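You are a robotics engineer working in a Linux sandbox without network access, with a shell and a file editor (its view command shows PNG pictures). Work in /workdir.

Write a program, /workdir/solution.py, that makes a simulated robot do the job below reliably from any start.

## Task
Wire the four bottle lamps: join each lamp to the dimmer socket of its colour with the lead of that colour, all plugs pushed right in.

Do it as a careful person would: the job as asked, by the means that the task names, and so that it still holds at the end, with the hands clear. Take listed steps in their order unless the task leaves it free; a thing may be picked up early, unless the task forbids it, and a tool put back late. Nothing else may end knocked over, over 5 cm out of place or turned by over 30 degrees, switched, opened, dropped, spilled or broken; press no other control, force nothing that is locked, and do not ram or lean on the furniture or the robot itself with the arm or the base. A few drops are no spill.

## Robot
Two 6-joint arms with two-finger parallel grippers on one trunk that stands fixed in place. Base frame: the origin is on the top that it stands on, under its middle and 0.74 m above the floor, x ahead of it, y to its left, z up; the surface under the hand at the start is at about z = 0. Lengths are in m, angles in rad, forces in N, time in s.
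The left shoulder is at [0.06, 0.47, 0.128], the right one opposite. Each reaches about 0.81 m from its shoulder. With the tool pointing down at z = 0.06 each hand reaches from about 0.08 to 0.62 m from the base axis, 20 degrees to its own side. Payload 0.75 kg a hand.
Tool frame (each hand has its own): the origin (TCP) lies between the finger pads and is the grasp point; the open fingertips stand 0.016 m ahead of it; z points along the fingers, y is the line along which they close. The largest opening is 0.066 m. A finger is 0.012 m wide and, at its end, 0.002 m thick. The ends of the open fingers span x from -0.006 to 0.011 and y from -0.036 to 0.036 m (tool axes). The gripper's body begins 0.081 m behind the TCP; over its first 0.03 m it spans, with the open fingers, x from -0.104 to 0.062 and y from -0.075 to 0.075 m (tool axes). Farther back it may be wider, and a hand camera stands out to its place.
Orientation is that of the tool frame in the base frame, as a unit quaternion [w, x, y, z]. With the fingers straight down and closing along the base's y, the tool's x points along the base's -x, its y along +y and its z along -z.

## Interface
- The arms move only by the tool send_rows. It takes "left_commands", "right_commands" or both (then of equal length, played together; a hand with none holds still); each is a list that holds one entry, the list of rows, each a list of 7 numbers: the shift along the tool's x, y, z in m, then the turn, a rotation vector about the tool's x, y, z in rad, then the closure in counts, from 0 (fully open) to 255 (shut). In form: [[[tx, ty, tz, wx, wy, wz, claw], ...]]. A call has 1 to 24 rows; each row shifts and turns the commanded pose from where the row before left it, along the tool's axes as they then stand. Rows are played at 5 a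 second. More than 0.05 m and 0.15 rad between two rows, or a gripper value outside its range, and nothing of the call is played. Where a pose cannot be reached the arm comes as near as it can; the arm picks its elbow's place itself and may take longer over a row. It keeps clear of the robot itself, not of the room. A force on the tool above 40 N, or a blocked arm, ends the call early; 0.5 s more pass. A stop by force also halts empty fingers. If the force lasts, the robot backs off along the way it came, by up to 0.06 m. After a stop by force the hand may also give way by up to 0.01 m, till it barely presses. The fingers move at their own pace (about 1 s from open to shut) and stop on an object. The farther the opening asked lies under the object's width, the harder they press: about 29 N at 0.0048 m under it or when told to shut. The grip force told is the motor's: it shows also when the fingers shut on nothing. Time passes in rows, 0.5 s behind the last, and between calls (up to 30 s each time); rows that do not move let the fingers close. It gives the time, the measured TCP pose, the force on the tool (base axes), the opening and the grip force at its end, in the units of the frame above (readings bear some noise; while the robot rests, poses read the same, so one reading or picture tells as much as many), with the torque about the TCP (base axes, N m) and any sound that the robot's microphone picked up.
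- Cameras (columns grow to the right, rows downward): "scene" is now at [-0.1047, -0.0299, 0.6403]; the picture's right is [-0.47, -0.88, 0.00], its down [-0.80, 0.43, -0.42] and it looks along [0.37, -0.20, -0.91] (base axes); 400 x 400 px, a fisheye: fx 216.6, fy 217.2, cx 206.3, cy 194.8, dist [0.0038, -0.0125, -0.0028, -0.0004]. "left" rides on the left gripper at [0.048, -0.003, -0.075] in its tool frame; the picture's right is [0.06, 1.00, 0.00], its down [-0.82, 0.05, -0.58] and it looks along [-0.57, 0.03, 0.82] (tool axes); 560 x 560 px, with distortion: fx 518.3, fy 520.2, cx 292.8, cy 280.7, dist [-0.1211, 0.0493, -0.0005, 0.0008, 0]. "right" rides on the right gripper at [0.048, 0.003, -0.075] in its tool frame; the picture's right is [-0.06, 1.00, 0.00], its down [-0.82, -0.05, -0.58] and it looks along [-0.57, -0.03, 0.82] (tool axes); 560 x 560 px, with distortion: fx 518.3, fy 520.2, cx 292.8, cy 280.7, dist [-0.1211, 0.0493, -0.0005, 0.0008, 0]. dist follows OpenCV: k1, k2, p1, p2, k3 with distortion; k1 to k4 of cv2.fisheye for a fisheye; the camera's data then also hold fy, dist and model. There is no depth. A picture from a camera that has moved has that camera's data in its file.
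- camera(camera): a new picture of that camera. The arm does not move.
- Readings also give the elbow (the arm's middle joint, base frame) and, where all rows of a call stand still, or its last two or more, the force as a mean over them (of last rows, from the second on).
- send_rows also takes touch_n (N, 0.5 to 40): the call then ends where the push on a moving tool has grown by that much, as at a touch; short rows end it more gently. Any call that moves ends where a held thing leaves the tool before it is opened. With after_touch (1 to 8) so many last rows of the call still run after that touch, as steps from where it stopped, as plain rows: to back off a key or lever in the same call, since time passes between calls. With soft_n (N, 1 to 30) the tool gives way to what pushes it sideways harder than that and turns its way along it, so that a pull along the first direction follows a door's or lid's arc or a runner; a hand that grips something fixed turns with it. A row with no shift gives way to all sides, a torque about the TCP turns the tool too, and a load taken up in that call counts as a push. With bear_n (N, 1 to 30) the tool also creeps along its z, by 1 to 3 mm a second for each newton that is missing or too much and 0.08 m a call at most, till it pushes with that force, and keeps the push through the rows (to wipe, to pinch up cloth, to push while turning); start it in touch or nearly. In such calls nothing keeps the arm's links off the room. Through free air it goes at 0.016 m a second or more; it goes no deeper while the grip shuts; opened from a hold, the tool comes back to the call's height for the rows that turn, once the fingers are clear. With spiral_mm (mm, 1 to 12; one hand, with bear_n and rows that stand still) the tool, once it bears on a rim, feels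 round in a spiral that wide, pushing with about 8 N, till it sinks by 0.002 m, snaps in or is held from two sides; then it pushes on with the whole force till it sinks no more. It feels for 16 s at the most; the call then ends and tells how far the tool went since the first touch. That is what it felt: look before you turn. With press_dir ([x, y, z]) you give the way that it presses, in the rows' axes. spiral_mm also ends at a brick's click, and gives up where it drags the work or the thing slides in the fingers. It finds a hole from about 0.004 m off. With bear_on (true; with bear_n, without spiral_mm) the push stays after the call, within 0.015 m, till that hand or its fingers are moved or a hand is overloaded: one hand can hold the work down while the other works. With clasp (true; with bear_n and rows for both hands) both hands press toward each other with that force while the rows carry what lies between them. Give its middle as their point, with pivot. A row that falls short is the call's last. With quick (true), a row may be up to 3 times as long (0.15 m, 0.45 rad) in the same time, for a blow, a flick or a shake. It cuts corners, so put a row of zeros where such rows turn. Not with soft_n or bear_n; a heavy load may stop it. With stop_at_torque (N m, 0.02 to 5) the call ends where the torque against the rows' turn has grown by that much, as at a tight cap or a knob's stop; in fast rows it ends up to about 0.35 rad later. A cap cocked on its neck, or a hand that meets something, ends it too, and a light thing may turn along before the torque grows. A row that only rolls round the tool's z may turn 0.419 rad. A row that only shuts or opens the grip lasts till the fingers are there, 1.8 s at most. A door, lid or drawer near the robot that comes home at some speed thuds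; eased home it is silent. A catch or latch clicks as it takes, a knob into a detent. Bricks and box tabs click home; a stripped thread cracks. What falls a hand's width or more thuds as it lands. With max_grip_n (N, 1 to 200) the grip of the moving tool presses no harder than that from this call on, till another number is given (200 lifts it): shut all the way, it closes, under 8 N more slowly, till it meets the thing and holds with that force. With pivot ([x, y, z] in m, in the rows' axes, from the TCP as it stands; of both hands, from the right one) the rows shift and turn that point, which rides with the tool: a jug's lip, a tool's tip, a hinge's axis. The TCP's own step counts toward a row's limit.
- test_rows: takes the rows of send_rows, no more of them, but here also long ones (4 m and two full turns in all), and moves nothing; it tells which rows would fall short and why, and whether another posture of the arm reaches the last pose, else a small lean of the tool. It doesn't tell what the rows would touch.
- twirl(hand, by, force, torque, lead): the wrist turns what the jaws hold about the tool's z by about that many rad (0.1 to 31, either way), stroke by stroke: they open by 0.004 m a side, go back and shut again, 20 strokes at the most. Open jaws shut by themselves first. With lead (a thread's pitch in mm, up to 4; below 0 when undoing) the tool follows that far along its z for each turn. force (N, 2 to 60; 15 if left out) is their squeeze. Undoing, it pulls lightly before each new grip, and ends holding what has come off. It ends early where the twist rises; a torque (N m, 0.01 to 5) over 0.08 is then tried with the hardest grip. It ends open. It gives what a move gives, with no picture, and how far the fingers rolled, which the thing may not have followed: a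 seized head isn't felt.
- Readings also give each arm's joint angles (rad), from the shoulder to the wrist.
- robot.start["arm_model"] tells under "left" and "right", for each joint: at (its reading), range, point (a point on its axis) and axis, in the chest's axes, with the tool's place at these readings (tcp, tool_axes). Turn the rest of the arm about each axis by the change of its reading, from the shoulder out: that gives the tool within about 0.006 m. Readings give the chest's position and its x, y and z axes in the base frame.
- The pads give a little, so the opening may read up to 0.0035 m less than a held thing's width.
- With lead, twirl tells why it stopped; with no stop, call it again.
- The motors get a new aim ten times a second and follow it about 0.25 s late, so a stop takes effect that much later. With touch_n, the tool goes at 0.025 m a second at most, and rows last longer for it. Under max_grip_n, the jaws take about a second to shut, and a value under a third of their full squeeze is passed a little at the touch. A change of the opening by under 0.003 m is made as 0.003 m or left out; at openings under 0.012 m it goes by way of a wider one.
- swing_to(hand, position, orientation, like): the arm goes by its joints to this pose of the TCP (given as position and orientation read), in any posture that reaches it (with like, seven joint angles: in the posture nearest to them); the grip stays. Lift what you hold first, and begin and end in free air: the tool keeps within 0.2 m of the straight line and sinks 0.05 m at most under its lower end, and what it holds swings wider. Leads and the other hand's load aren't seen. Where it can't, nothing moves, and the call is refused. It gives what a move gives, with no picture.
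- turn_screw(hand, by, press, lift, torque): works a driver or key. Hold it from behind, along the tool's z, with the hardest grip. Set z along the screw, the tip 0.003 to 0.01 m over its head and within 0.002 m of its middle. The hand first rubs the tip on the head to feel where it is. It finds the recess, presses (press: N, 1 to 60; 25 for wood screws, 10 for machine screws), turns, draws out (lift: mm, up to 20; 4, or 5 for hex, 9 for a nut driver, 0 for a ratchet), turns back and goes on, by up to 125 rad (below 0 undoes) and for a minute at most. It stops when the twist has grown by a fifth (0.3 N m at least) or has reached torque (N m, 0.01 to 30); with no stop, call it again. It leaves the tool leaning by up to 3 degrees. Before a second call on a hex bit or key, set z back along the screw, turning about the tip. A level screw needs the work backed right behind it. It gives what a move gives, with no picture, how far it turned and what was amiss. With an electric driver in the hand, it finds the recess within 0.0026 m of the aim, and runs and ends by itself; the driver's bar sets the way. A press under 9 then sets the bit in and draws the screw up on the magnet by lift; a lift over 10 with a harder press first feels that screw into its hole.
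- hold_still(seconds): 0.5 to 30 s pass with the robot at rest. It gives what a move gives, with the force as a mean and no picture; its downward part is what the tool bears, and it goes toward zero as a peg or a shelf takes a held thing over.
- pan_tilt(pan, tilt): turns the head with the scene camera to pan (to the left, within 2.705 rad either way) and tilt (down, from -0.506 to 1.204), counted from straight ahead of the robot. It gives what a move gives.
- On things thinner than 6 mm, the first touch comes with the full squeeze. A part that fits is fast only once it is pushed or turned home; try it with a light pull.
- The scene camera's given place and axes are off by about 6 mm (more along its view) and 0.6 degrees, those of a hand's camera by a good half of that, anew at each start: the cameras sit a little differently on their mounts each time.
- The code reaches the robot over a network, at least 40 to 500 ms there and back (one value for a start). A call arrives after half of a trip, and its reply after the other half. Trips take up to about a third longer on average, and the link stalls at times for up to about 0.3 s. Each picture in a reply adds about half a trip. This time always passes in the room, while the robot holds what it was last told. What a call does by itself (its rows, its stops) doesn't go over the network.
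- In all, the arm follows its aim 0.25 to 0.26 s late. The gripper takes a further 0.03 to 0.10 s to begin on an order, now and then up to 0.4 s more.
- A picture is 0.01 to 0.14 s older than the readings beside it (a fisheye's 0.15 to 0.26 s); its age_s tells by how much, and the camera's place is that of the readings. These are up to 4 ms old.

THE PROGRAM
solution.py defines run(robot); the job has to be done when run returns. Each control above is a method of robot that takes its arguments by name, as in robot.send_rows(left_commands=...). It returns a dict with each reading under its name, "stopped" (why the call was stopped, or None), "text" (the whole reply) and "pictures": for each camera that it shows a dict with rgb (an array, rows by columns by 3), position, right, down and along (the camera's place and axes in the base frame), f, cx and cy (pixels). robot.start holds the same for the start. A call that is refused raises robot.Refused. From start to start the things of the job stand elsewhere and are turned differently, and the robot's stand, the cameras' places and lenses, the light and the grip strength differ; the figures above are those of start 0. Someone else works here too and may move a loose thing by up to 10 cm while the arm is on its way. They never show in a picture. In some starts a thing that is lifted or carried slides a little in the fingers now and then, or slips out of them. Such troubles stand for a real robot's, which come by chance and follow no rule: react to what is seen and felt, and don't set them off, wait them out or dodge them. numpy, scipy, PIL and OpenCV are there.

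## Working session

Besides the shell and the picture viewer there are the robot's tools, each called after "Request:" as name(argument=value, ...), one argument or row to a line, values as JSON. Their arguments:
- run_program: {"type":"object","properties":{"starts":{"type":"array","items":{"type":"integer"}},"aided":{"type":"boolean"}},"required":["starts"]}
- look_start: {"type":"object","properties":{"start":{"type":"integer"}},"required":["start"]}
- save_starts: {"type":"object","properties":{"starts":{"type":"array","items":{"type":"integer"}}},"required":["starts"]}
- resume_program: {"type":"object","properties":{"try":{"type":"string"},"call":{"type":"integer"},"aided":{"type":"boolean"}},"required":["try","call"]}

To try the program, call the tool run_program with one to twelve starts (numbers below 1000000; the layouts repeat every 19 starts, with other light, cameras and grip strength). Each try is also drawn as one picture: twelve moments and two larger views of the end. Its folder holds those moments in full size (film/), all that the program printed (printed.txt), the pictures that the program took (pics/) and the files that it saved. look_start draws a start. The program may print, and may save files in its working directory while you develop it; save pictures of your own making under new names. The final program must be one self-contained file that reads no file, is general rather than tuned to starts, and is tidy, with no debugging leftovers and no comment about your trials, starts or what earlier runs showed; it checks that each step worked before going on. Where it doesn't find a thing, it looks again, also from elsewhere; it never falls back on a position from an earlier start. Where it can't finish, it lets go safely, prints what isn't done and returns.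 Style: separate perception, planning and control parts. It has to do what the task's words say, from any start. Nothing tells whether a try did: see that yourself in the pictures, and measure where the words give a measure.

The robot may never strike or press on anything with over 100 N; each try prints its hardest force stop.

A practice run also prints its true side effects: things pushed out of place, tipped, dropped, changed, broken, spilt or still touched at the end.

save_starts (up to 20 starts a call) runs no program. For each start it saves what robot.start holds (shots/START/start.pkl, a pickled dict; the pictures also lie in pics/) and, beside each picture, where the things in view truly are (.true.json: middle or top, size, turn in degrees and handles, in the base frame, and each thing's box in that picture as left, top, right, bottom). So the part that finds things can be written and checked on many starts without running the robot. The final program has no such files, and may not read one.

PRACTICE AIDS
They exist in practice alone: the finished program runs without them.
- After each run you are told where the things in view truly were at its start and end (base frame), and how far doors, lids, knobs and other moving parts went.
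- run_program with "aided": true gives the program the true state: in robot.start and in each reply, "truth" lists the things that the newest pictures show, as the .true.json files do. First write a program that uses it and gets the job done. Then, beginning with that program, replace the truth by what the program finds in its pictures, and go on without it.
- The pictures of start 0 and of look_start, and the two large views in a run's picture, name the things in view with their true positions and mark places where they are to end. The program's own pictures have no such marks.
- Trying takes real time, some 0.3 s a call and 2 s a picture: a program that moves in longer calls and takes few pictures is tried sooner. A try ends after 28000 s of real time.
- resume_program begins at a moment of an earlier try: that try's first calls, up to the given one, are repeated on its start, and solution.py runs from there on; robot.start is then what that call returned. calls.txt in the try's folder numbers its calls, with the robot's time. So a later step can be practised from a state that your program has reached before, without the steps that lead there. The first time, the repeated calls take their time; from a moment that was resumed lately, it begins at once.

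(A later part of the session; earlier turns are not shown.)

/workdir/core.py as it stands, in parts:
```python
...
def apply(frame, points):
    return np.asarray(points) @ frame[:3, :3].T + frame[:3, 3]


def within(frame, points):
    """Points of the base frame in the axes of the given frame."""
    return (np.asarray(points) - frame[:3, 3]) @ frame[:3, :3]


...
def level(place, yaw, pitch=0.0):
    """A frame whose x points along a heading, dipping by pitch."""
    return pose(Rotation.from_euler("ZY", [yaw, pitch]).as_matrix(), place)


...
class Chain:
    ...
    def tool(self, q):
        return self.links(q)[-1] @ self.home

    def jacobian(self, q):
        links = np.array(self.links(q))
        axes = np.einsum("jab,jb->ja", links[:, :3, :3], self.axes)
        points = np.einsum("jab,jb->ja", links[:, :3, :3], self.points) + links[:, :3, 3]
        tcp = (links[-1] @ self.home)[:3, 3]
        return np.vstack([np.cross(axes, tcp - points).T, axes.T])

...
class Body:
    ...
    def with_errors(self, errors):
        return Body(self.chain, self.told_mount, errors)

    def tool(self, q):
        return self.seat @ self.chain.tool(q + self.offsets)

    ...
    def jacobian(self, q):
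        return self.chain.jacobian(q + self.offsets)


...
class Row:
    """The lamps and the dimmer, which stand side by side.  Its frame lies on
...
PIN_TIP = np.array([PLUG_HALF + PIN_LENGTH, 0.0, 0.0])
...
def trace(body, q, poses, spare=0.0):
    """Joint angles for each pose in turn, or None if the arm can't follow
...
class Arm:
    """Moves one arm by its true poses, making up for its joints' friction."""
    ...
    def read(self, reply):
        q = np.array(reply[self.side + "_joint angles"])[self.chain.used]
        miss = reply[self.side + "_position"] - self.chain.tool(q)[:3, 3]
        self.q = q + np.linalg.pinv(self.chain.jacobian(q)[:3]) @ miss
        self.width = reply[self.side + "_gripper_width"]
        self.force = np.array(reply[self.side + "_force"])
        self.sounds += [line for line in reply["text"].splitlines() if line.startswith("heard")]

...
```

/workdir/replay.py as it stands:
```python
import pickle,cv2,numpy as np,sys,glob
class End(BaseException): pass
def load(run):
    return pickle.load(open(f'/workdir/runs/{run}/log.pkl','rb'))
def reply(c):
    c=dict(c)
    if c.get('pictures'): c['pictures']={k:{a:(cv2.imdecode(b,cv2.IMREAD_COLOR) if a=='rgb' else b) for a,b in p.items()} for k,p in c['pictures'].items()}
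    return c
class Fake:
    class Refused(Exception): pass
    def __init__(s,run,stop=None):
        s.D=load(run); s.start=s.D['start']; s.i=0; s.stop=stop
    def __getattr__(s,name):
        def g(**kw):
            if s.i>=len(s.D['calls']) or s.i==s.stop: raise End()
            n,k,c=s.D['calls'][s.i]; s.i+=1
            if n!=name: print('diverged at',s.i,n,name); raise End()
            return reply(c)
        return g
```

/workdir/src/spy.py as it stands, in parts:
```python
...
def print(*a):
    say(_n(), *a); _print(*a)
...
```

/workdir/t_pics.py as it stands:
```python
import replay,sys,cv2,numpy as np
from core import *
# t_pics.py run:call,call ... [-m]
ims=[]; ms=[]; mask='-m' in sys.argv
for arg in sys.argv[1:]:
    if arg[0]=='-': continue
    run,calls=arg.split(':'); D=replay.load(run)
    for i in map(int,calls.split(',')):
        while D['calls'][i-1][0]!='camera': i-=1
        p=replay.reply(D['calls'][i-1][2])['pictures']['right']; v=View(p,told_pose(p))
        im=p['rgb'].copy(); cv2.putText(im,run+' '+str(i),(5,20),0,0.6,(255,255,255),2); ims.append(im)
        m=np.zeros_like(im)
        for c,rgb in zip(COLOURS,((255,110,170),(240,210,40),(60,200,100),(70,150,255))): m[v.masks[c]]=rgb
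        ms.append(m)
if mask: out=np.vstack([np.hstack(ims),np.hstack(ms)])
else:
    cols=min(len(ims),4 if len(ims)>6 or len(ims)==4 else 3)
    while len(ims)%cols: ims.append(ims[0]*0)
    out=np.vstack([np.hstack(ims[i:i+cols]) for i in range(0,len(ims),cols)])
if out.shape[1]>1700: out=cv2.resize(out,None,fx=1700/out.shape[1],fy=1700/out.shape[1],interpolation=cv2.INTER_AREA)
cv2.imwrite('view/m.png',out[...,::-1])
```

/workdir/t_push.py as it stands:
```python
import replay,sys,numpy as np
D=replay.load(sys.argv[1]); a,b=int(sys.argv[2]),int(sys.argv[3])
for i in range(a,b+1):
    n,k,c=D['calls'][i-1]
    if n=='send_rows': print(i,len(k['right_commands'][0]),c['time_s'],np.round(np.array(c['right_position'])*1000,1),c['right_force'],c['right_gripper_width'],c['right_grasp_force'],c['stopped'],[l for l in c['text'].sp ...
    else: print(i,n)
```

```bash
cd /workdir && cat maps.py; grep -E 'ends|STEP|took' runs/013_start9/trace.txt | cut -c1-170; python3 maps.py 013_start9
```

```text
import replay,sys,cv2,numpy as np
ims=[]
for run in sys.argv[1:]:
    sel=None
    if ':' in run: run,sel=run.split(':'); sel=eval('slice(%s)'%sel.replace('_',','))
    L=[l for l in replay.load(run)['log'] if l['tag']=='map']
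    for l in (L[sel] if sel else L):
        im=cv2.imdecode(l['im'],1)[:,90:-60].copy(); cv2.putText(im,'%s [%d]'%(run,l['n']),(5,335),0,0.6,(255,255,255),1); ims.append(cv2.resize(im,(640,240),interpolation=cv2.INTER_AREA))
cols=3 if len(ims)>4 else 2
while len(ims)%cols: ims.append(ims[0]*0)
cv2.imwrite('/workdir/view/m.png',np.vstack([np.hstack(ims[i:i+cols]) for i in range(0,len(ims),cols)])[...,::-1])
[47] ends pd(258,-53,-8) pl(273,43,-9) yd(355,-168,20) yl(343,-87,15) gl(423,-481,?) gd(422,-384,?) bl(347,-313,-20) bd(370,-232,-21) under:
  STEP blue lamp plug run 0.00 open 26 tilt 40 flip 0 cost 0.00 turn 0 [-2.  0.] [ 347.3 -313.4]
  [58] took w 10.2 f 33 fz 0 miss [ 0.1 -1.  -2.4]
[95] ends pd(258,-53,-8) pl(272,42,-8) yd(355,-171,29) yl(343,-87,15) gl(423,-482,?) gd(422,-384,?) bd(375,-229,-24) under:
  STEP blue dimmer plug run 0.00 open 26 tilt 40 flip 0 cost 0.00 turn 0 [-2.  0.] [ 375.3 -229.1]
  [106] took w 10.6 f 33 fz -0 miss [-1.3 -2.3 -2. ]
[142] ends pd(258,-53,-9) pl(272,42,-8) yd(386,-224,36) yl(339,-92,34) gl(423,-482,?) gd(422,-384,?) under:
  STEP yellow lamp plug run 0.00 open 26 tilt 40 flip 0 cost 0.00 turn 0 [-2.  0.] [338.9 -92.4]
  [152] took w 10.2 f 33 fz 6 miss [ 0.3 -1.2 -1. ]
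[190] ends pd(258,-52,-9) pl(273,43,-8) yd(393,-222,19) gl(423,-482,?) gd(422,-384,?) under:
  STEP pink dimmer plug run 0.00 open 26 tilt 20 flip 0 cost 0.10 turn 0 [-2.  0.] [257.8 -52.2]
  [199] took w 10.6 f 33 fz 0 miss [ 0.2 -2.3 -2.8]
[236] ends pl(274,29,65) yd(394,-222,19) gl(423,-481,?) gd(422,-384,?) under:
  STEP pink lamp plug run 0.00 open 30 tilt 40 flip 0 cost 0.10 turn -12 [-2.  0.] [273.8  28.8]
  [247] took w 10.6 f 33 fz -0 miss [ 0.4 -2.6 -3. ]
[284] ends yd(393,-222,18) gl(423,-481,?) gd(422,-384,?) under:
  STEP green lamp MOVE run 0.04 open 22 tilt 30 flip 0 cost 0.12 turn -12 [0. 0.] [ 390.2 -474.1] -> [ 317.  -467.2]
  [295] took w 2.4 f 33 fz 4 miss [-0.8  1.3 -1. ]
[318] ends yd(394,-222,18) gl(373,-478,-17) gd(422,-384,?) under:
  STEP green lamp plug run 0.00 open 26 tilt 40 flip 0 cost 0.00 turn 0 [-2.  0.] [ 372.5 -477.8]
  [329] took w 10.6 f 33 fz 0 miss [-5.5 -2.7 -5.4]
[365] ends yd(394,-222,18) gd(422,-380,?) under:
  NO STEP
[380] ends yd(395,-225,36) gd(422,-380,?) under: yd
  NO STEP
```

View /workdir/view/m.png

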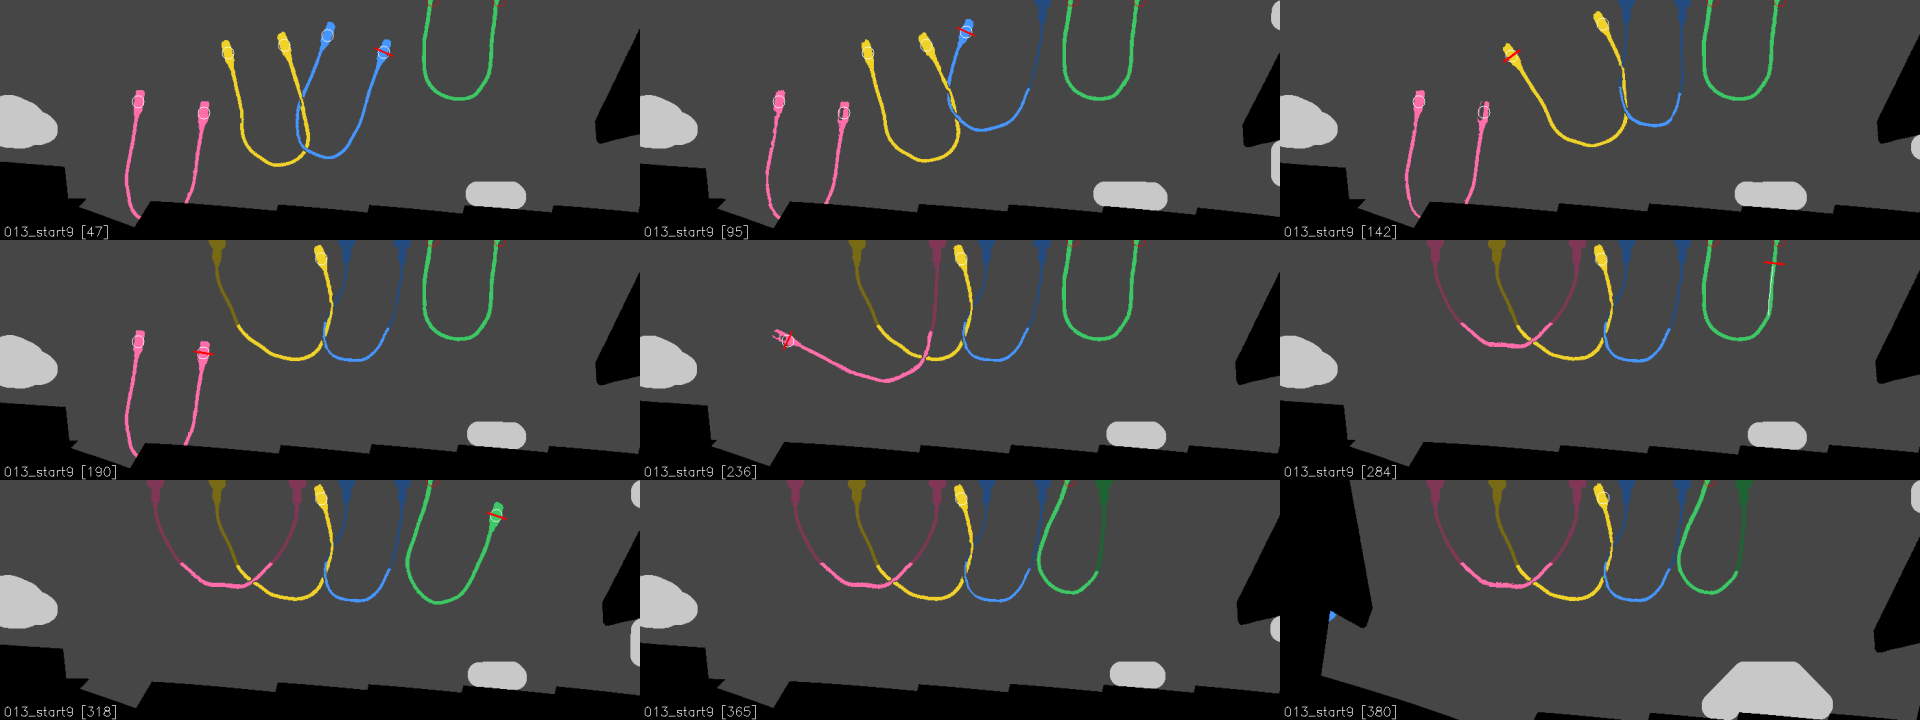

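```bash
cd /workdir && sed -n '/^\[28/,$p' runs/013_start4/trace.txt | grep -v '^  \[.*refind' | cut -c1-150 | head -60; python3 maps.py 013_start4:4_16 013_start6:6_12
```

```text
(no output)
```

View /workdir/view/m.png

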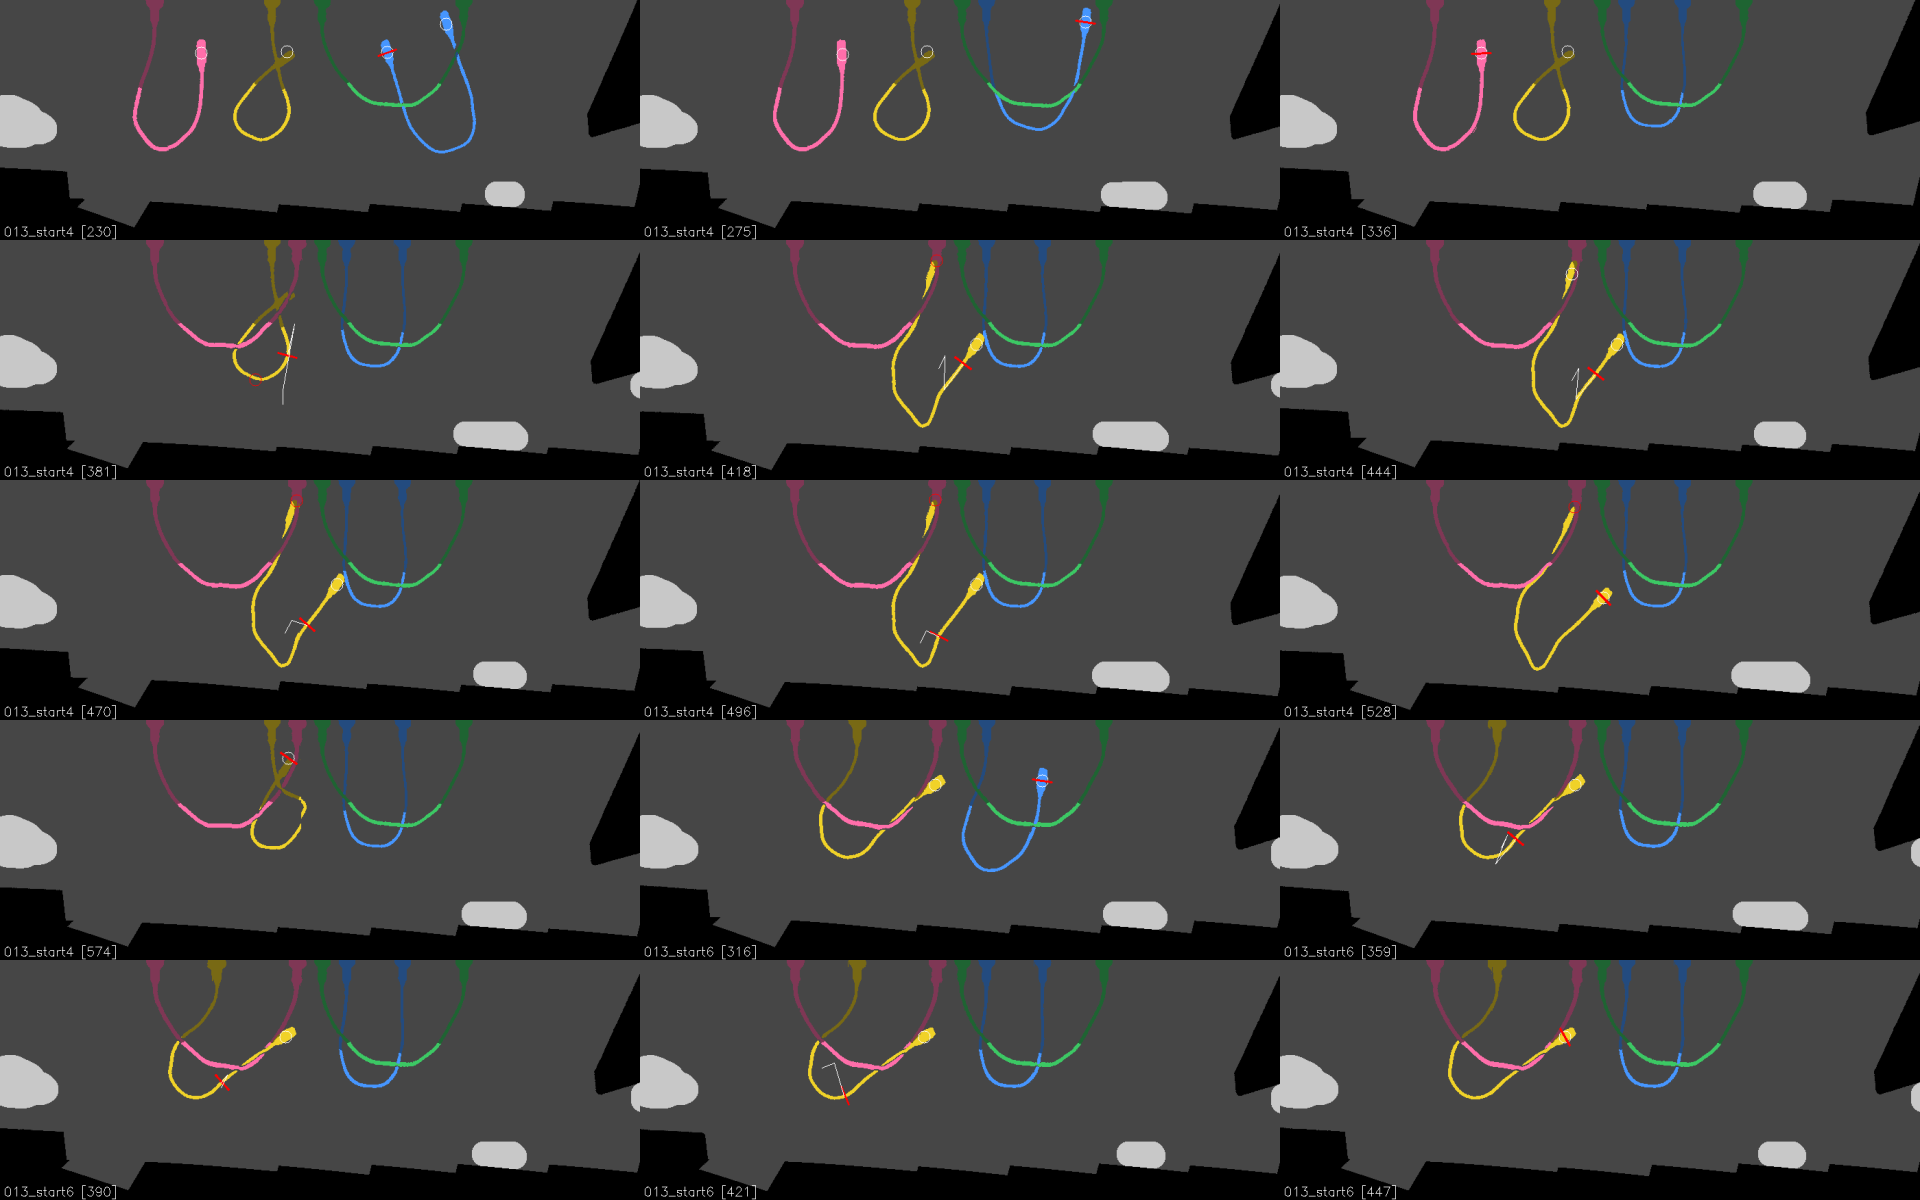

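```bash
cd /workdir && grep -vE 'refind|^  sockets' runs/013_start4/trace.txt | sed -n '32,50p' | cut -c1-150; python3 t_push.py 013_start4 292 312; python3 t_pics.py 013_start4:423,449,475 013_start6:426 -m
```

```text
[275] sockets 5 g:0.8 y:0.8 g:1.1 b:0.1 p:2.2 []
[275] ends pd(350,-66,1) yl(351,-189,-54) bl(387,-420,-8) under: yl
  STEP blue lamp plug run 0.00 open 33 tilt 40 flip 0 cost 0.42 turn -24 [-7.  0.] [ 387.  -420.5]
  [284] took w 10.1 f 29 fz 0 miss [-1.4 -1.7 -2.5]
  [290] held [4.1 0.  1.8] [-0.   0.5]
  [301] push FAIL roll 0 [-1.9 -0.1  0.5] -> [13.8  0.9 -0.2] 8 13 20 24 26 30 18
  [306] held [-5.5  0.  -0.9] [ 0.9 -0.5]
  [314] push OK roll 0 [-2.4 -0.   0.7] -> [11.2  0.8  0.5] 6 12 22 22
[336] sockets 6 g:0.9 b:0.3 y:1.0 g:1.4 b:0.6 p:2.3 []
[336] ends pd(352,-63,1) yl(351,-189,-54) under: yl
  STEP pink dimmer plug run 0.00 open 26 tilt 40 flip 0 cost 0.00 turn 0 [-2.  0.] [352.  -63.2]
  [344] took w 10.5 f 29 fz 6 miss [ 0.5 -0.6 -0.7]
  [350] held [ 1.3  0.  -0.3] [-1.2 -0.1]
  [359] push OK roll 0 [-1.5 -0.1  0.5] -> [11.6  0.2  0.3] 3 10 16 14 25
[381] sockets 7 g:0.1 b:0.3 p:3.3 y:0.4 g:1.4 b:0.1 p:1.8 []
[381] ends yl(227,-139,?) under:
  STEP yellow lamp MOVE run 0.07 open 18 tilt 15 flip 0 cost 0.00 turn 0 [0. 0.] [ 260.5 -186.3] -> [ 191.8 -178. ]
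  [393] took w 2.7 f 29 fz 0 miss [ 0.5 -0.6 -1.3]
[418] sockets 6 g:0.6 b:0.1 p:2.3 g:1.6 b:0.1 p:2.3 []
292 1 432.2 [ 363.3 -355.7   40.4] [-5.4, -3.3, 1.2] 0.0101 29.1 None []
293 1 433.4 [ 370.  -354.2   40.3] [-5.9, -2.6, 1.5] 0.0101 28.8 None []
294 1 434.6 [ 374.4 -354.6   40.6] [-6.5, -1.8, 0.5] 0.0101 29.1 None []
295 1 435.7 [ 377.  -354.4   39.7] [-9.0, -2.1, 1.8] 0.0105 29.1 None []
296 1 436.8 [ 379.1 -354.5   40.2] [-13.7, -4.3, 2.6] 0.0105 28.6 None []
297 1 437.9 [ 381.4 -354.1   39.9] [-21.1, -3.6, 2.7] 0.0105 28.9 None []
298 1 439.2 [ 382.3 -354.    38.8] [-25.1, -3.6, 3.5] 0.0105 29.3 None []
299 1 440.4 [ 384.2 -353.7   39. ] [-26.8, -4.4, 0.4] 0.0105 29.2 None []
300 1 441.5 [ 386.2 -353.7   38.9] [-31.1, -4.8, 3.5] 0.0105 28.9 None []
301 1 442.8 [ 390.6 -353.9   40.4] [-18.4, -3.7, -1.3] 0.0109 29.0 None []
302 1 443.9 [ 393.4 -354.4   42.2] [2.4, 1.0, 2.2] 0.0105 29.5 None ['heard: snap']
303 test_rows
304 9 447.2 [ 361.  -353.6   39.1] [7.5, 3.6, -4.4] 0.0105 29.4 None ['heard: pop']
305 5 449.3 [ 340.4 -346.2   59. ] [0.2, -0.4, -6.9] 0.0105 28.5 None []
306 camera
307 5 452.0 [ 362.1 -356.3   40.6] [0.9, -0.4, 2.6] 0.0105 29.0 None []
308 1 453.1 [ 369.2 -356.2   40.8] [-7.1, -1.9, 1.5] 0.0105 29.1 None []
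309 1 454.3 [ 375.2 -355.8   41.4] [-7.1, -3.2, 1.7] 0.0105 29.1 None []
310 1 455.5 [ 379.3 -355.2   41.5] [-7.2, -2.1, 1.2] 0.0105 29.0 None []
311 1 456.6 [ 382.7 -355.1   41.2] [-6.7, -2.5, 2.0] 0.0105 29.2 None []
312 1 457.9 [ 386.9 -355.3   41.7] [-12.4, -2.5, 3.2] 0.0105 28.9 None []
```

View /workdir/view/m.png

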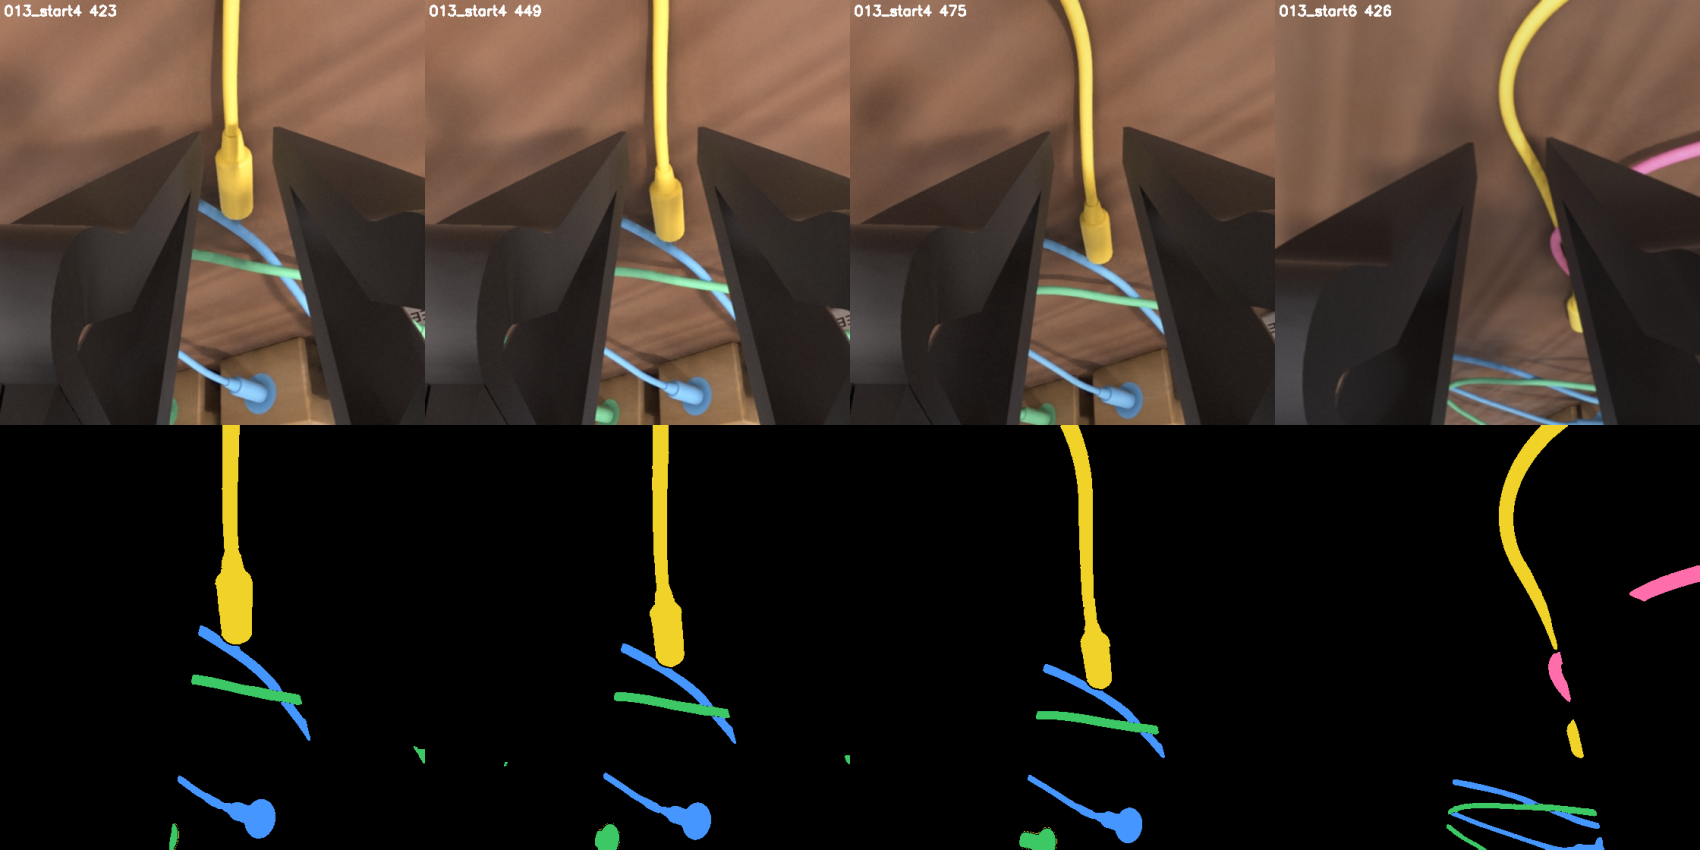

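```bash
cd /workdir && cat > t_jam.py <<'E'
import replay,sys,glob,os,re,numpy as np,pickle
from core import *
R=[]
for run in sorted(os.path.basename(p) for pat in sys.argv[1:] for p in glob.glob('runs/'+pat+'_*')):
    D=replay.load(run); fake=replay.Fake(run); arm=Arm(fake,'right')
    cal=[l for l in D['log'] if l['tag']=='cal'][-1]; body=arm.body=arm.body.with_errors(cal['errors'])
    S={k:v for k,v in cal['places'].items() if k[1] in('lamp','dimmer')}
    row=Row(np.array([v for k,v in S.items() if k[1]=='lamp']),arm.chain.points[0])
    T=open(f'runs/{run}/trace.txt').read()
    P=[(int(a),b,len(c.split())) for a,b,c in re.findall(r'\[(\d+)\] push (\w+) .*\] ([\d ]*)$',T,re.M)]
    n=0; H=[]
    for l in D['log']:
        if l['tag']=='call': n=l['n']
        if l['tag']=='inhand': H.append((n,np.linalg.inv(l['camera']@np.linalg.inv(body.mount))@l['frame'],l['colour']))
    for end,ok,k in P:
        n,held,col=[h for h in H if h[0]<end][-1]
        seq=[]
        for i in range(end-k,end+1):
            arm.read(D['calls'][i-1][2]); f=arm.tool@held; tip=apply(f,PIN_TIP)
            name=min((s for s in S if s[0]==col),key=lambda s:np.linalg.norm(S[s]-tip))
            so=level(S[name],row.yaw); ax=so[:3,:3].T@f[:3,0]
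            seq.append(np.r_[within(so,tip)*1000,np.degrees(ax[1:]),arm.force])
        R.append(dict(run=run,end=end,ok=ok,name=name,seq=np.array(seq),held=held,grip=D['calls'][end-1][2]['right_grasp_force']))
pickle.dump(R,open('jam.pkl','wb'))
E
python3 t_jam.py 012 013; python3 - <<'E'
import pickle,numpy as np
np.set_printoptions(precision=1,suppress=True,linewidth=200)
R=pickle.load(open('/workdir/jam.pkl','rb'))
print(len(R))
names=sorted({r['name'] for r in R})
print('per socket: n, steps, maxF | at the 8N step: depth y z yaw pitch Fx Fy Fz | change of y,z from 0N to step before last')
for nm in names:
    A=[r for r in R if r['name']==nm]
    print(nm[0][0]+nm[1][0],len(A),[len(r['seq'])-1 if r['ok']=='OK' else -(len(r['seq'])-1) for r in A],[int(-r['seq'][:,5].min()) for r in A],np.mean([r['seq'][3] for r in A],0))
print()
for r in R:
    s=r['seq']
    if r['ok']!='OK' or len(s)>7 or -s[:,5].min()>27:
        print(r['run'][4:],r['end'],r['name'][0][0]+r['name'][1][0],r['ok'],'held',r['held'][:3,3]*1000,'grip',r['grip']); 
        print('   d',s[:,0],'y',s[:,1],'z',s[:,2],'pitch',s[[0,-2],4],'yaw',s[[0,-2],3])
E
```

```text
92
per socket: n, steps, maxF | at the 8N step: depth y z yaw pitch Fx Fy Fz | change of y,z from 0N to step before last
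bd 10 [4, 6, 5, 5, 4, 5, 4, 4, 4, 4] [19, 28, 20, 20, 21, 22, 16, 19, 19, 23] [  6.5   0.6   0.1  -0.3  -0.2 -16.7  -6.4   3. ]
bl 12 [4, -5, 4, 4, 4, 4, -7, 4, 4, 4, 5, 4] [29, 34, 17, 16, 17, 17, 31, 22, 19, 28, 27, 16] [  6.7   0.6  -0.   -0.1  -0.2 -18.4  -4.4   2.9]
gd 9 [5, 5, 5, 5, 5, 4, 4, 4, 4] [19, 20, 19, 20, 21, 16, 18, 17, 14] [  6.    0.4   0.1  -0.   -0.1 -15.9  -7.5   2.6]
gl 10 [4, 4, 4, 4, 4, 4, 4, 4, 4, 4] [26, 20, 19, 29, 23, 25, 20, 22, 21, 21] [  7.1   0.5  -0.2  -0.1  -0.1 -21.   -1.3   3.1]
pd 15 [-5, 5, 6, 5, -5, -5, -7, 7, -5, 4, 5, 5, 4, 5, 5] [21, 17, 20, 20, 28, 23, 35, 26, 19, 16, 26, 24, 18, 20, 22] [  4.1   3.2   0.4  -0.1   1.7 -17.5  -7.9   2.7]
pl 11 [6, 6, 5, 4, 6, 5, -5, 6, 5, 6, 5] [18, 21, 20, 19, 22, 19, 23, 22, 15, 21, 16] [  5.1   0.3   0.2  -0.2  -0.3 -14.7 -16.    1.7]
yd 14 [6, 6, 5, 5, 6, 5, -5, 5, 4, 5, 5, 5, 5, 5] [22, 20, 20, 21, 24, 21, 24, 20, 15, 17, 19, 21, 20, 20] [  5.8   0.3   0.1  -0.2   0.6 -15.2  -9.5   1.8]
yl 11 [5, 5, 5, -9, 5, 6, 5, 5, 5, 7, 6] [18, 17, 20, 31, 20, 23, 18, 18, 21, 26, 22] [  6.4   0.2  -0.2  -0.1  -0.3 -14.5 -12.3   2.3]

start10 229 bl OK held [-0.1 -0.1 15.5] grip 30.0
   d [-2.   1.5  5.2  9.3 12.2] y [ 0.2 -0.5  0.9  1.   1. ] z [-1.2  0.2 -0.2 -0.3 -0.7] pitch [-0.2  0.1] yaw [-0.3 -0.1]
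start10 314 pd FAIL held [-0.4 -0.1 15.6] grip 29.8
   d [-0.5 -0.6 -0.5 -0.5 -0.4 -0.3] y [0.1 1.  1.  1.  1.  1. ] z [8.9 6.2 6.  5.8 5.8 5.7] pitch [22.9 22.2] yaw [ 0.3 -0.4]
start2 213 bl FAIL held [-0.1  0.  15.2] grip 29.2
   d [-1.5  1.7  5.2  6.9  8.3  9.1] y [-0.6  0.9  0.9  0.8  0.9  1.2] z [-0.2 -1.1 -1.2 -2.6 -3.  -2.9] pitch [ 0.2 -0.8] yaw [-0.1 -0.1]
start2 275 bd OK held [-0.4  0.1 15.2] grip 28.9
   d [-1.9  0.3  2.6  4.8  6.4  9.1 11.5] y [ 0.  -0.6  0.8  0.9  0.9  1.1  0.8] z [ 0.  -0.9  0.3  0.2  0.1  0.4  0.2] pitch [ 0.2 -0.3] yaw [-0.1  0.2]
start8 167 yl FAIL held [-1.8 -0.6 20.8] grip 24.3
   d [-1.   1.9  7.2  9.1 10.1 11.  11.3 11.4 12.3 13.4] y [ 1.   0.7 -0.5 -0.4 -0.   0.1  0.2  0.3 -0.3 -0.2] z [ 0.7 -0.6  0.1 -0.  -0.7 -0.8 -1.  -1.  -0.5 -0.5] pitch [-0.1 -0.4] yaw [ 0.2 -1. ]
start8 246 gl OK held [ 1.  -0.3 15.5] grip 24.5
   d [-1.9  0.9  3.6  7.1 11.1] y [0.2 1.2 0.1 0.1 0.1] z [-0.2 -0.9 -0.4 -0.3 -0.2] pitch [-0.   0.2] yaw [ 0.1 -0.4]
start8 435 pd FAIL held [-0.  -0.2 15.6] grip 23.6
   d [-1.7  0.6  1.8  1.8  1.9  2. ] y [1.6 2.1 2.7 2.6 2.7 2.6] z [ 0.1 -0.4 -0.8 -1.  -1.  -1.1] pitch [ 0.1 -0.5] yaw [0.2 0. ]
start8 449 pd FAIL held [-0.2 -0.3 16.2] grip 23.8
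   d [-1.1  0.   2.2  2.4  2.6  3.2] y [1.  1.6 2.7 2.6 2.4 1.4] z [-0.9 -1.1  0.8  0.6  0.5  0.5] pitch [-0.3 -0.2] yaw [ 0.2 -0.6]
start8 465 pd FAIL held [ 0.2 -0.2 15.3] grip 24.2
   d [-1.8 -0.1  2.3  2.3  5.4  6.4  6.7  6.9] y [0.3 2.6 2.  2.  0.3 0.2 0.3 0.6] z [-2.8 -1.4 -0.8 -1.2 -1.3 -1.9 -2.  -2.2] pitch [-0.1 -0.3] yaw [ 0.  -0.3]
start8 481 pd OK held [ 0.6 -0.3 15.2] grip 23.4
   d [-1.5  0.7  3.   4.3  6.2  6.7  9.  11. ] y [ 0.4  1.8  0.2  0.1 -0.1 -0.3 -0.2 -0.2] z [1.8 1.3 0.4 0.4 0.4 0.5 0.5 0.5] pitch [ 0.1 -0.7] yaw [-0.1 -0.3]
start8 514 pd FAIL held [ 0.6 -0.3 15.2] grip 23.8
   d [-0.2 -0.   0.1  0.2  0.5  1.1] y [36.4 36.7 36.7 36.6 36.5 36.4] z [1.9 1.1 0.8 0.4 0.4 0.7] pitch [7.7 7.1] yaw [-0.6 -1.1]
start8 643 yd FAIL held [-1.9 -0.2 16.4] grip 24.0
   d [2.1 2.1 2.2 2.3 2.4 2.5] y [0.3 0.5 0.4 0.5 0.6 0.7] z [4.1 3.4 3.  2.9 3.  2.9] pitch [13.1 12.3] yaw [ 0.4 -0.6]
start4 301 bl FAIL held [-5.1  0.  19.5] grip 29.0
   d [-1.9  0.4  2.5  4.6  5.5  7.4  9.4 13.8] y [-0.1  0.4  0.4  0.8  0.9  1.2  1.   0.9] z [ 0.5 -0.9 -0.3 -1.  -2.  -1.9 -1.9 -0.2] pitch [ 0.1 -0.4] yaw [-0.3 -0.4]
start5 115 pl FAIL held [-0.1 -0.1 15. ] grip 24.3
   d [-1.7  0.7  2.4  3.9  4.   4.2] y [0.1 0.4 0.5 0.5 0.5 0.6] z [ 0.2  0.   0.2 -0.3 -0.4 -0.8] pitch [ 0.2 -0.6] yaw [-0.3  0.2]
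start6 337 bl OK held [ 0.9 -0.2 14.4] grip 32.8
   d [-2.1  1.3  4.6  8.1 10.9] y [-0.5  0.6  0.5  0.5  0.5] z [-0.8  0.3  0.7  0.8  0.6] pitch [-0.1  0.3] yaw [-0.3 -0.1]
start7 72 yl OK held [ 0.5 -0.2 15. ] grip 33.0
   d [-0.5  2.4  3.8  6.6  7.2  7.5  8.3 11.8] y [ 0.   0.2 -0.3 -0.2 -0.1 -0.1 -0.5 -0.4] z [ 1.4  0.1 -0.5 -1.2 -1.1 -1.3 -1.1 -0.8] pitch [ 0.3 -0.6] yaw [-0.1 -0.2]
start7 296 bl OK held [ 1.5 -0.2 14.1] grip 32.8
   d [-1.1  1.5  3.9  5.9  8.7 11.3] y [ 0.3  0.1 -0.1  0.  -0.5 -0.2] z [1.  0.7 0.4 0.7 0.6 0.6] pitch [ 0.1 -0.2] yaw [-0.3 -0.3]
```

```bash
cd /workdir && python3 - <<'E'
import pickle,numpy as np,replay
from core import *
np.set_printoptions(precision=2,suppress=True,linewidth=200)
R=pickle.load(open('jam.pkl','rb'))
run='013_start6'; D=replay.load(run); arm=Arm(replay.Fake(run),'right')
for r in R:
    if r['run']!=run: continue
    arm.read(D['calls'][r['end']-2][2]); J=arm.body.jacobian(arm.q)
    C=J[:3]@np.diag(1/Arm.STIFFNESS)@J[:3].T
    K=np.linalg.inv(C)/1000
    fr=np.linalg.lstsq(J,np.r_[1,0,0,0,0,0],rcond=None)[0]
    print(r['name'],'q',arm.q,'K[:,0]',K[:,0],'Kzz',K[2,2].round(2),'Kyy',K[1,1].round(2),'dq',fr,'JtF',J[0], 'playF',K@J[:3]@(np.sign(fr)*Arm.PLAY)*1000)
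print()
for nm in sorted({r['name'] for r in R}):
    A=[r['seq'] for r in R if r['name']==nm and r['ok']=='OK']
    print(nm[0][0]+nm[1][0],'z',np.mean([s[:4,2] for s in A],0),np.mean([s[-2:,2] for s in A],0),'Fz',np.mean([s[:4,7] for s in A],0),'d',np.mean([s[:4,0] for s in A],0),np.mean([s[-2:,0] for s in A],0))
E
```

```text
('pink', 'dimmer') q [ 0.92  0.24  2.08 -1.    0.62  1.74] K[:,0] [ 2.49  0.88 -1.15] Kzz 1.43 Kyy 1.26 dq [-2.29  1.52 -2.41  0.74 -0.91 -2.84] JtF [-0.28 -0.05 -0.22 -0.09  0.02  0.  ] playF [ 8.33  4.76 -6.73]
('pink', 'lamp') q [ 1.16  0.74  1.2  -0.73  1.02  1.51] K[:,0] [ 1.4   1.11 -0.51] Kzz 0.7 Kyy 1.88 dq [-1.74  1.44 -2.71  0.63 -0.13 -2.41] JtF [-0.48 -0.03 -0.11 -0.13 -0.01  0.  ] playF [ 4.94  5.45 -4.18]
('yellow', 'lamp') q [ 1.08  0.5   1.66 -0.85  0.83  1.64] K[:,0] [ 1.74  1.   -0.7 ] Kzz 0.94 Kyy 1.52 dq [-1.98  1.29 -2.3   0.61 -0.58 -2.51] JtF [-0.39 -0.04 -0.15 -0.11  0.01  0.  ] playF [ 6.14  5.32 -5.14]
('blue', 'dimmer') q [ 0.77  0.1   2.29 -1.12  0.5   1.74] K[:,0] [ 3.16  0.75 -1.62] Kzz 1.86 Kyy 1.17 dq [-2.37  1.85 -2.65  0.91 -1.1  -3.01] JtF [-0.21 -0.06 -0.27 -0.07  0.02  0.  ] playF [10.24  4.06 -7.96]
('green', 'lamp') q [-0.17 -0.04  2.46  1.08  0.51 -0.96] K[:,0] [ 3.46  0.94 -2.24] Kzz 2.59 Kyy 1.47 dq [ 0.7   2.76 -3.43 -0.92 -0.1   1.66] JtF [-0.03 -0.08 -0.38  0.07 -0.1   0.  ] playF [11.22  3.21 -9.31]
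('green', 'dimmer') q [ 0.72  0.22  1.97 -0.29  0.75  0.93] K[:,0] [ 1.85  0.49 -0.95] Kzz 1.43 Kyy 1.2 dq [-1.79  2.06 -3.08  0.8   0.56 -2.49] JtF [-0.24 -0.06 -0.27 -0.1  -0.12  0.  ] playF [ 5.97  2.81 -5.72]
('blue', 'lamp') q [ 0.54 -0.02  2.48 -1.36  0.34  1.81] K[:,0] [ 3.92  0.53 -2.31] Kzz 2.44 Kyy 1.13 dq [-2.12  2.35 -3.    0.96 -1.18 -2.75] JtF [-0.12 -0.07 -0.33 -0.05  0.03  0.  ] playF [12.5   2.71 -9.58]
('yellow', 'dimmer') q [ 0.96  0.3   1.96 -0.89  0.66  1.64] K[:,0] [ 2.2   0.92 -0.97] Kzz 1.24 Kyy 1.34 dq [-2.18  1.47 -2.39  0.88 -0.74 -2.88] JtF [-0.31 -0.05 -0.2  -0.1   0.01  0.  ] playF [ 7.6   5.05 -6.13]

bd z [-0.06 -0.04  0.09  0.15] [0.14 0.16] Fz [0.97 1.13 1.91 3.  ] d [-1.79  1.26  4.03  6.46] [ 7.29 10.95]
bl z [0.09 0.16 0.32 0.35] [0.34 0.33] Fz [0.95 2.27 2.79 2.4 ] d [-1.75  1.28  4.33  6.83] [ 7.12 10.8 ]
gd z [ 0.21 -0.09  0.1   0.14] [0.03 0.12] Fz [1.81 1.71 1.79 2.56] d [-1.78  1.24  3.78  6.03] [ 6.8  10.98]
gl z [ 0.15 -0.25 -0.02 -0.17] [-0.17 -0.05] Fz [1.14 1.3  1.78 3.11] d [-1.88  1.05  4.24  7.12] [ 7.12 11.2 ]
pd z [0.55 0.4  0.19 0.18] [0.23 0.25] Fz [1.24 1.87 1.93 2.32] d [-1.77  1.31  3.7   5.57] [ 7.48 10.85]
pl z [ 0.35 -0.08  0.2   0.21] [0.2  0.26] Fz [0.93 1.48 1.68 1.64] d [-1.61  0.88  3.39  5.23] [ 7.06 11.11]
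yd z [ 0.35  0.06  0.03 -0.11] [-0.1  -0.06] Fz [1.22 1.41 1.7  1.65] d [-1.79  1.04  3.96  6.12] [ 7.6  11.32]
yl z [ 0.56  0.02 -0.09 -0.2 ] [-0.33 -0.1 ] Fz [0.88 1.17 1.72 2.19] d [-1.51  1.66  3.76  6.13] [ 7.76 11.53]
```

```bash
cd /workdir && grep -A8 -B4 'push FAIL' runs/013_start5/trace.txt | cut -c1-150; python3 t_push.py 013_start5 110 119; grep -B3 -A3 'setback' runs/013_start11/trace.txt | cut -c1-190;  python3 t_push.py 013_start11 157 168; python3 t_pics.py 013_start5:105,119 013_start11:162
```

```text
  STEP pink lamp plug run 0.00 open 26 tilt 40 flip 0 cost 0.00 turn 0 [-2.  0.] [306.4 -39. ]
  [97] refind [0.3 0.9 0.2] dip 1
  [100] took w 10.7 f 24 fz 6 miss [ 1.6 -1.3 -0.9]
  [106] held [ 0.7 -0.1  0.3] [-0.5  0.7]
  [115] push FAIL roll 0 [-1.7  0.1  0.2] -> [ 4.2  0.6 -0.8] 7 10 18 19 23
  [119] held [ 1.4  0.  -0.9] [-9.3  0. ]
[119] setback: the pink plug sits too badly in the fingers for its lamp
[144] sockets 1 p:1.4 []
[144] ends pl(311,-35,32) yd(317,-192,-11) yl(335,-98,-11) gl(327,-498,-25) gd(368,-411,-25) bl(367,-324,2) bd(363,-229,2) under: yd
  STEP blue lamp plug run 0.00 open 26 tilt 40 flip 0 cost 0.00 turn 0 [-2.  0.] [ 367.1 -324.4]
  [149] refind [-1.2  0.6 -0.5] dip 1
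  [152] took w 10.5 f 24 fz 6 miss [ 0.1 -1.4 -0.7]
  [157] held [ 1.4 -0.2  0.4] [-0.8  0.1]
110 1 124.5 [377.5  27.7  44.7] [-5.0, -12.3, 1.2] 0.0107 24.5 None []
111 1 125.4 [380.1  27.7  44.9] [-7.7, -15.3, 2.2] 0.0107 23.9 None []
112 1 126.2 [381.9  27.8  45.2] [-10.5, -12.7, 3.3] 0.0107 24.3 None []
113 1 127.0 [383.4  27.9  44.7] [-18.3, -18.1, 2.4] 0.0107 24.0 None []
114 1 127.8 [383.6  27.7  44.7] [-19.6, -14.6, 2.7] 0.0107 24.6 None []
115 1 128.7 [383.8  27.8  44.4] [-23.6, -19.8, 3.0] 0.0107 24.3 None []
116 1 129.5 [383.8  28.3  43.7] [-0.4, 7.9, 5.5] 0.0107 24.2 None []
117 6 131.3 [364.2  27.5  32.3] [5.6, 13.8, -3.5] 0.0107 23.9 None []
118 5 133.0 [343.9  25.8  45.9] [-0.7, -0.2, -5.1] 0.0107 24.0 None []
119 camera
  [142] refind [-1.5  0.   1.3] dip 0
  [147] took w 10.3 f 30 fz -0 miss [-0.3 -0.9 -1.7]
  [153] held [-4.2  0.2  2.9] [ 2.5 -1.2]
[165] setback: stopped in row 1 (right hand): the force on the tool passed its limit at 47 N (the readings are from after the stop); the commanded pose is now the measured one
[192] sockets 2 b:0.1 b:-0.7 []
[192] ends pd(243,-133,1) pl(242,-38,1) yd(311,-288,4) yl(287,-191,-2) gl(385,-527,23) gd(370,-420,33) under:
  STEP green dimmer plug run 0.00 open 26 tilt 40 flip 0 cost 0.00 turn 0 [-2.  0.] [ 369.8 -420.5]
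157 1 168.1 [ 376.4 -416.2   36.6] [-11.2, -3.9, 1.3] 0.0103 30.0 None []
158 1 168.9 [ 377.3 -416.4   36.9] [-12.5, 4.1, -1.4] 0.0103 29.7 None []
159 1 169.7 [ 377.9 -417.2   34.6] [-18.1, 0.8, 0.9] 0.0105 29.7 None []
160 1 170.4 [ 378.5 -417.4   33.7] [-20.5, -0.3, 0.2] 0.0105 29.9 None []
161 1 171.2 [ 379.  -417.6   33.7] [-24.7, 1.6, -0.5] 0.0105 29.7 None []
162 1 172.1 [ 380.5 -417.4   33.6] [-26.4, -5.1, 2.3] 0.0103 30.3 None []
163 1 172.9 [ 383.9 -417.1   34.9] [-27.1, -0.2, -3.8] 0.0105 30.4 None []
164 1 173.7 [ 387.6 -416.6   36.4] [-26.7, -0.2, -0.9] 0.0105 30.1 None []
165 1 174.9 [ 392.2 -415.6   37.6] [-1.2, 1.3, 1.7] 0.0108 29.6 stopped in row 1 (right hand): the force on the tool passed its limit at 47 N (the readings are from after the stop); the commanded pose is now the measured one []
166 test_rows
167 7 177.0 [ 366.5 -416.2   35.8] [8.5, 1.8, -3.6] 0.0108 30.1 None []
168 test_rows
```

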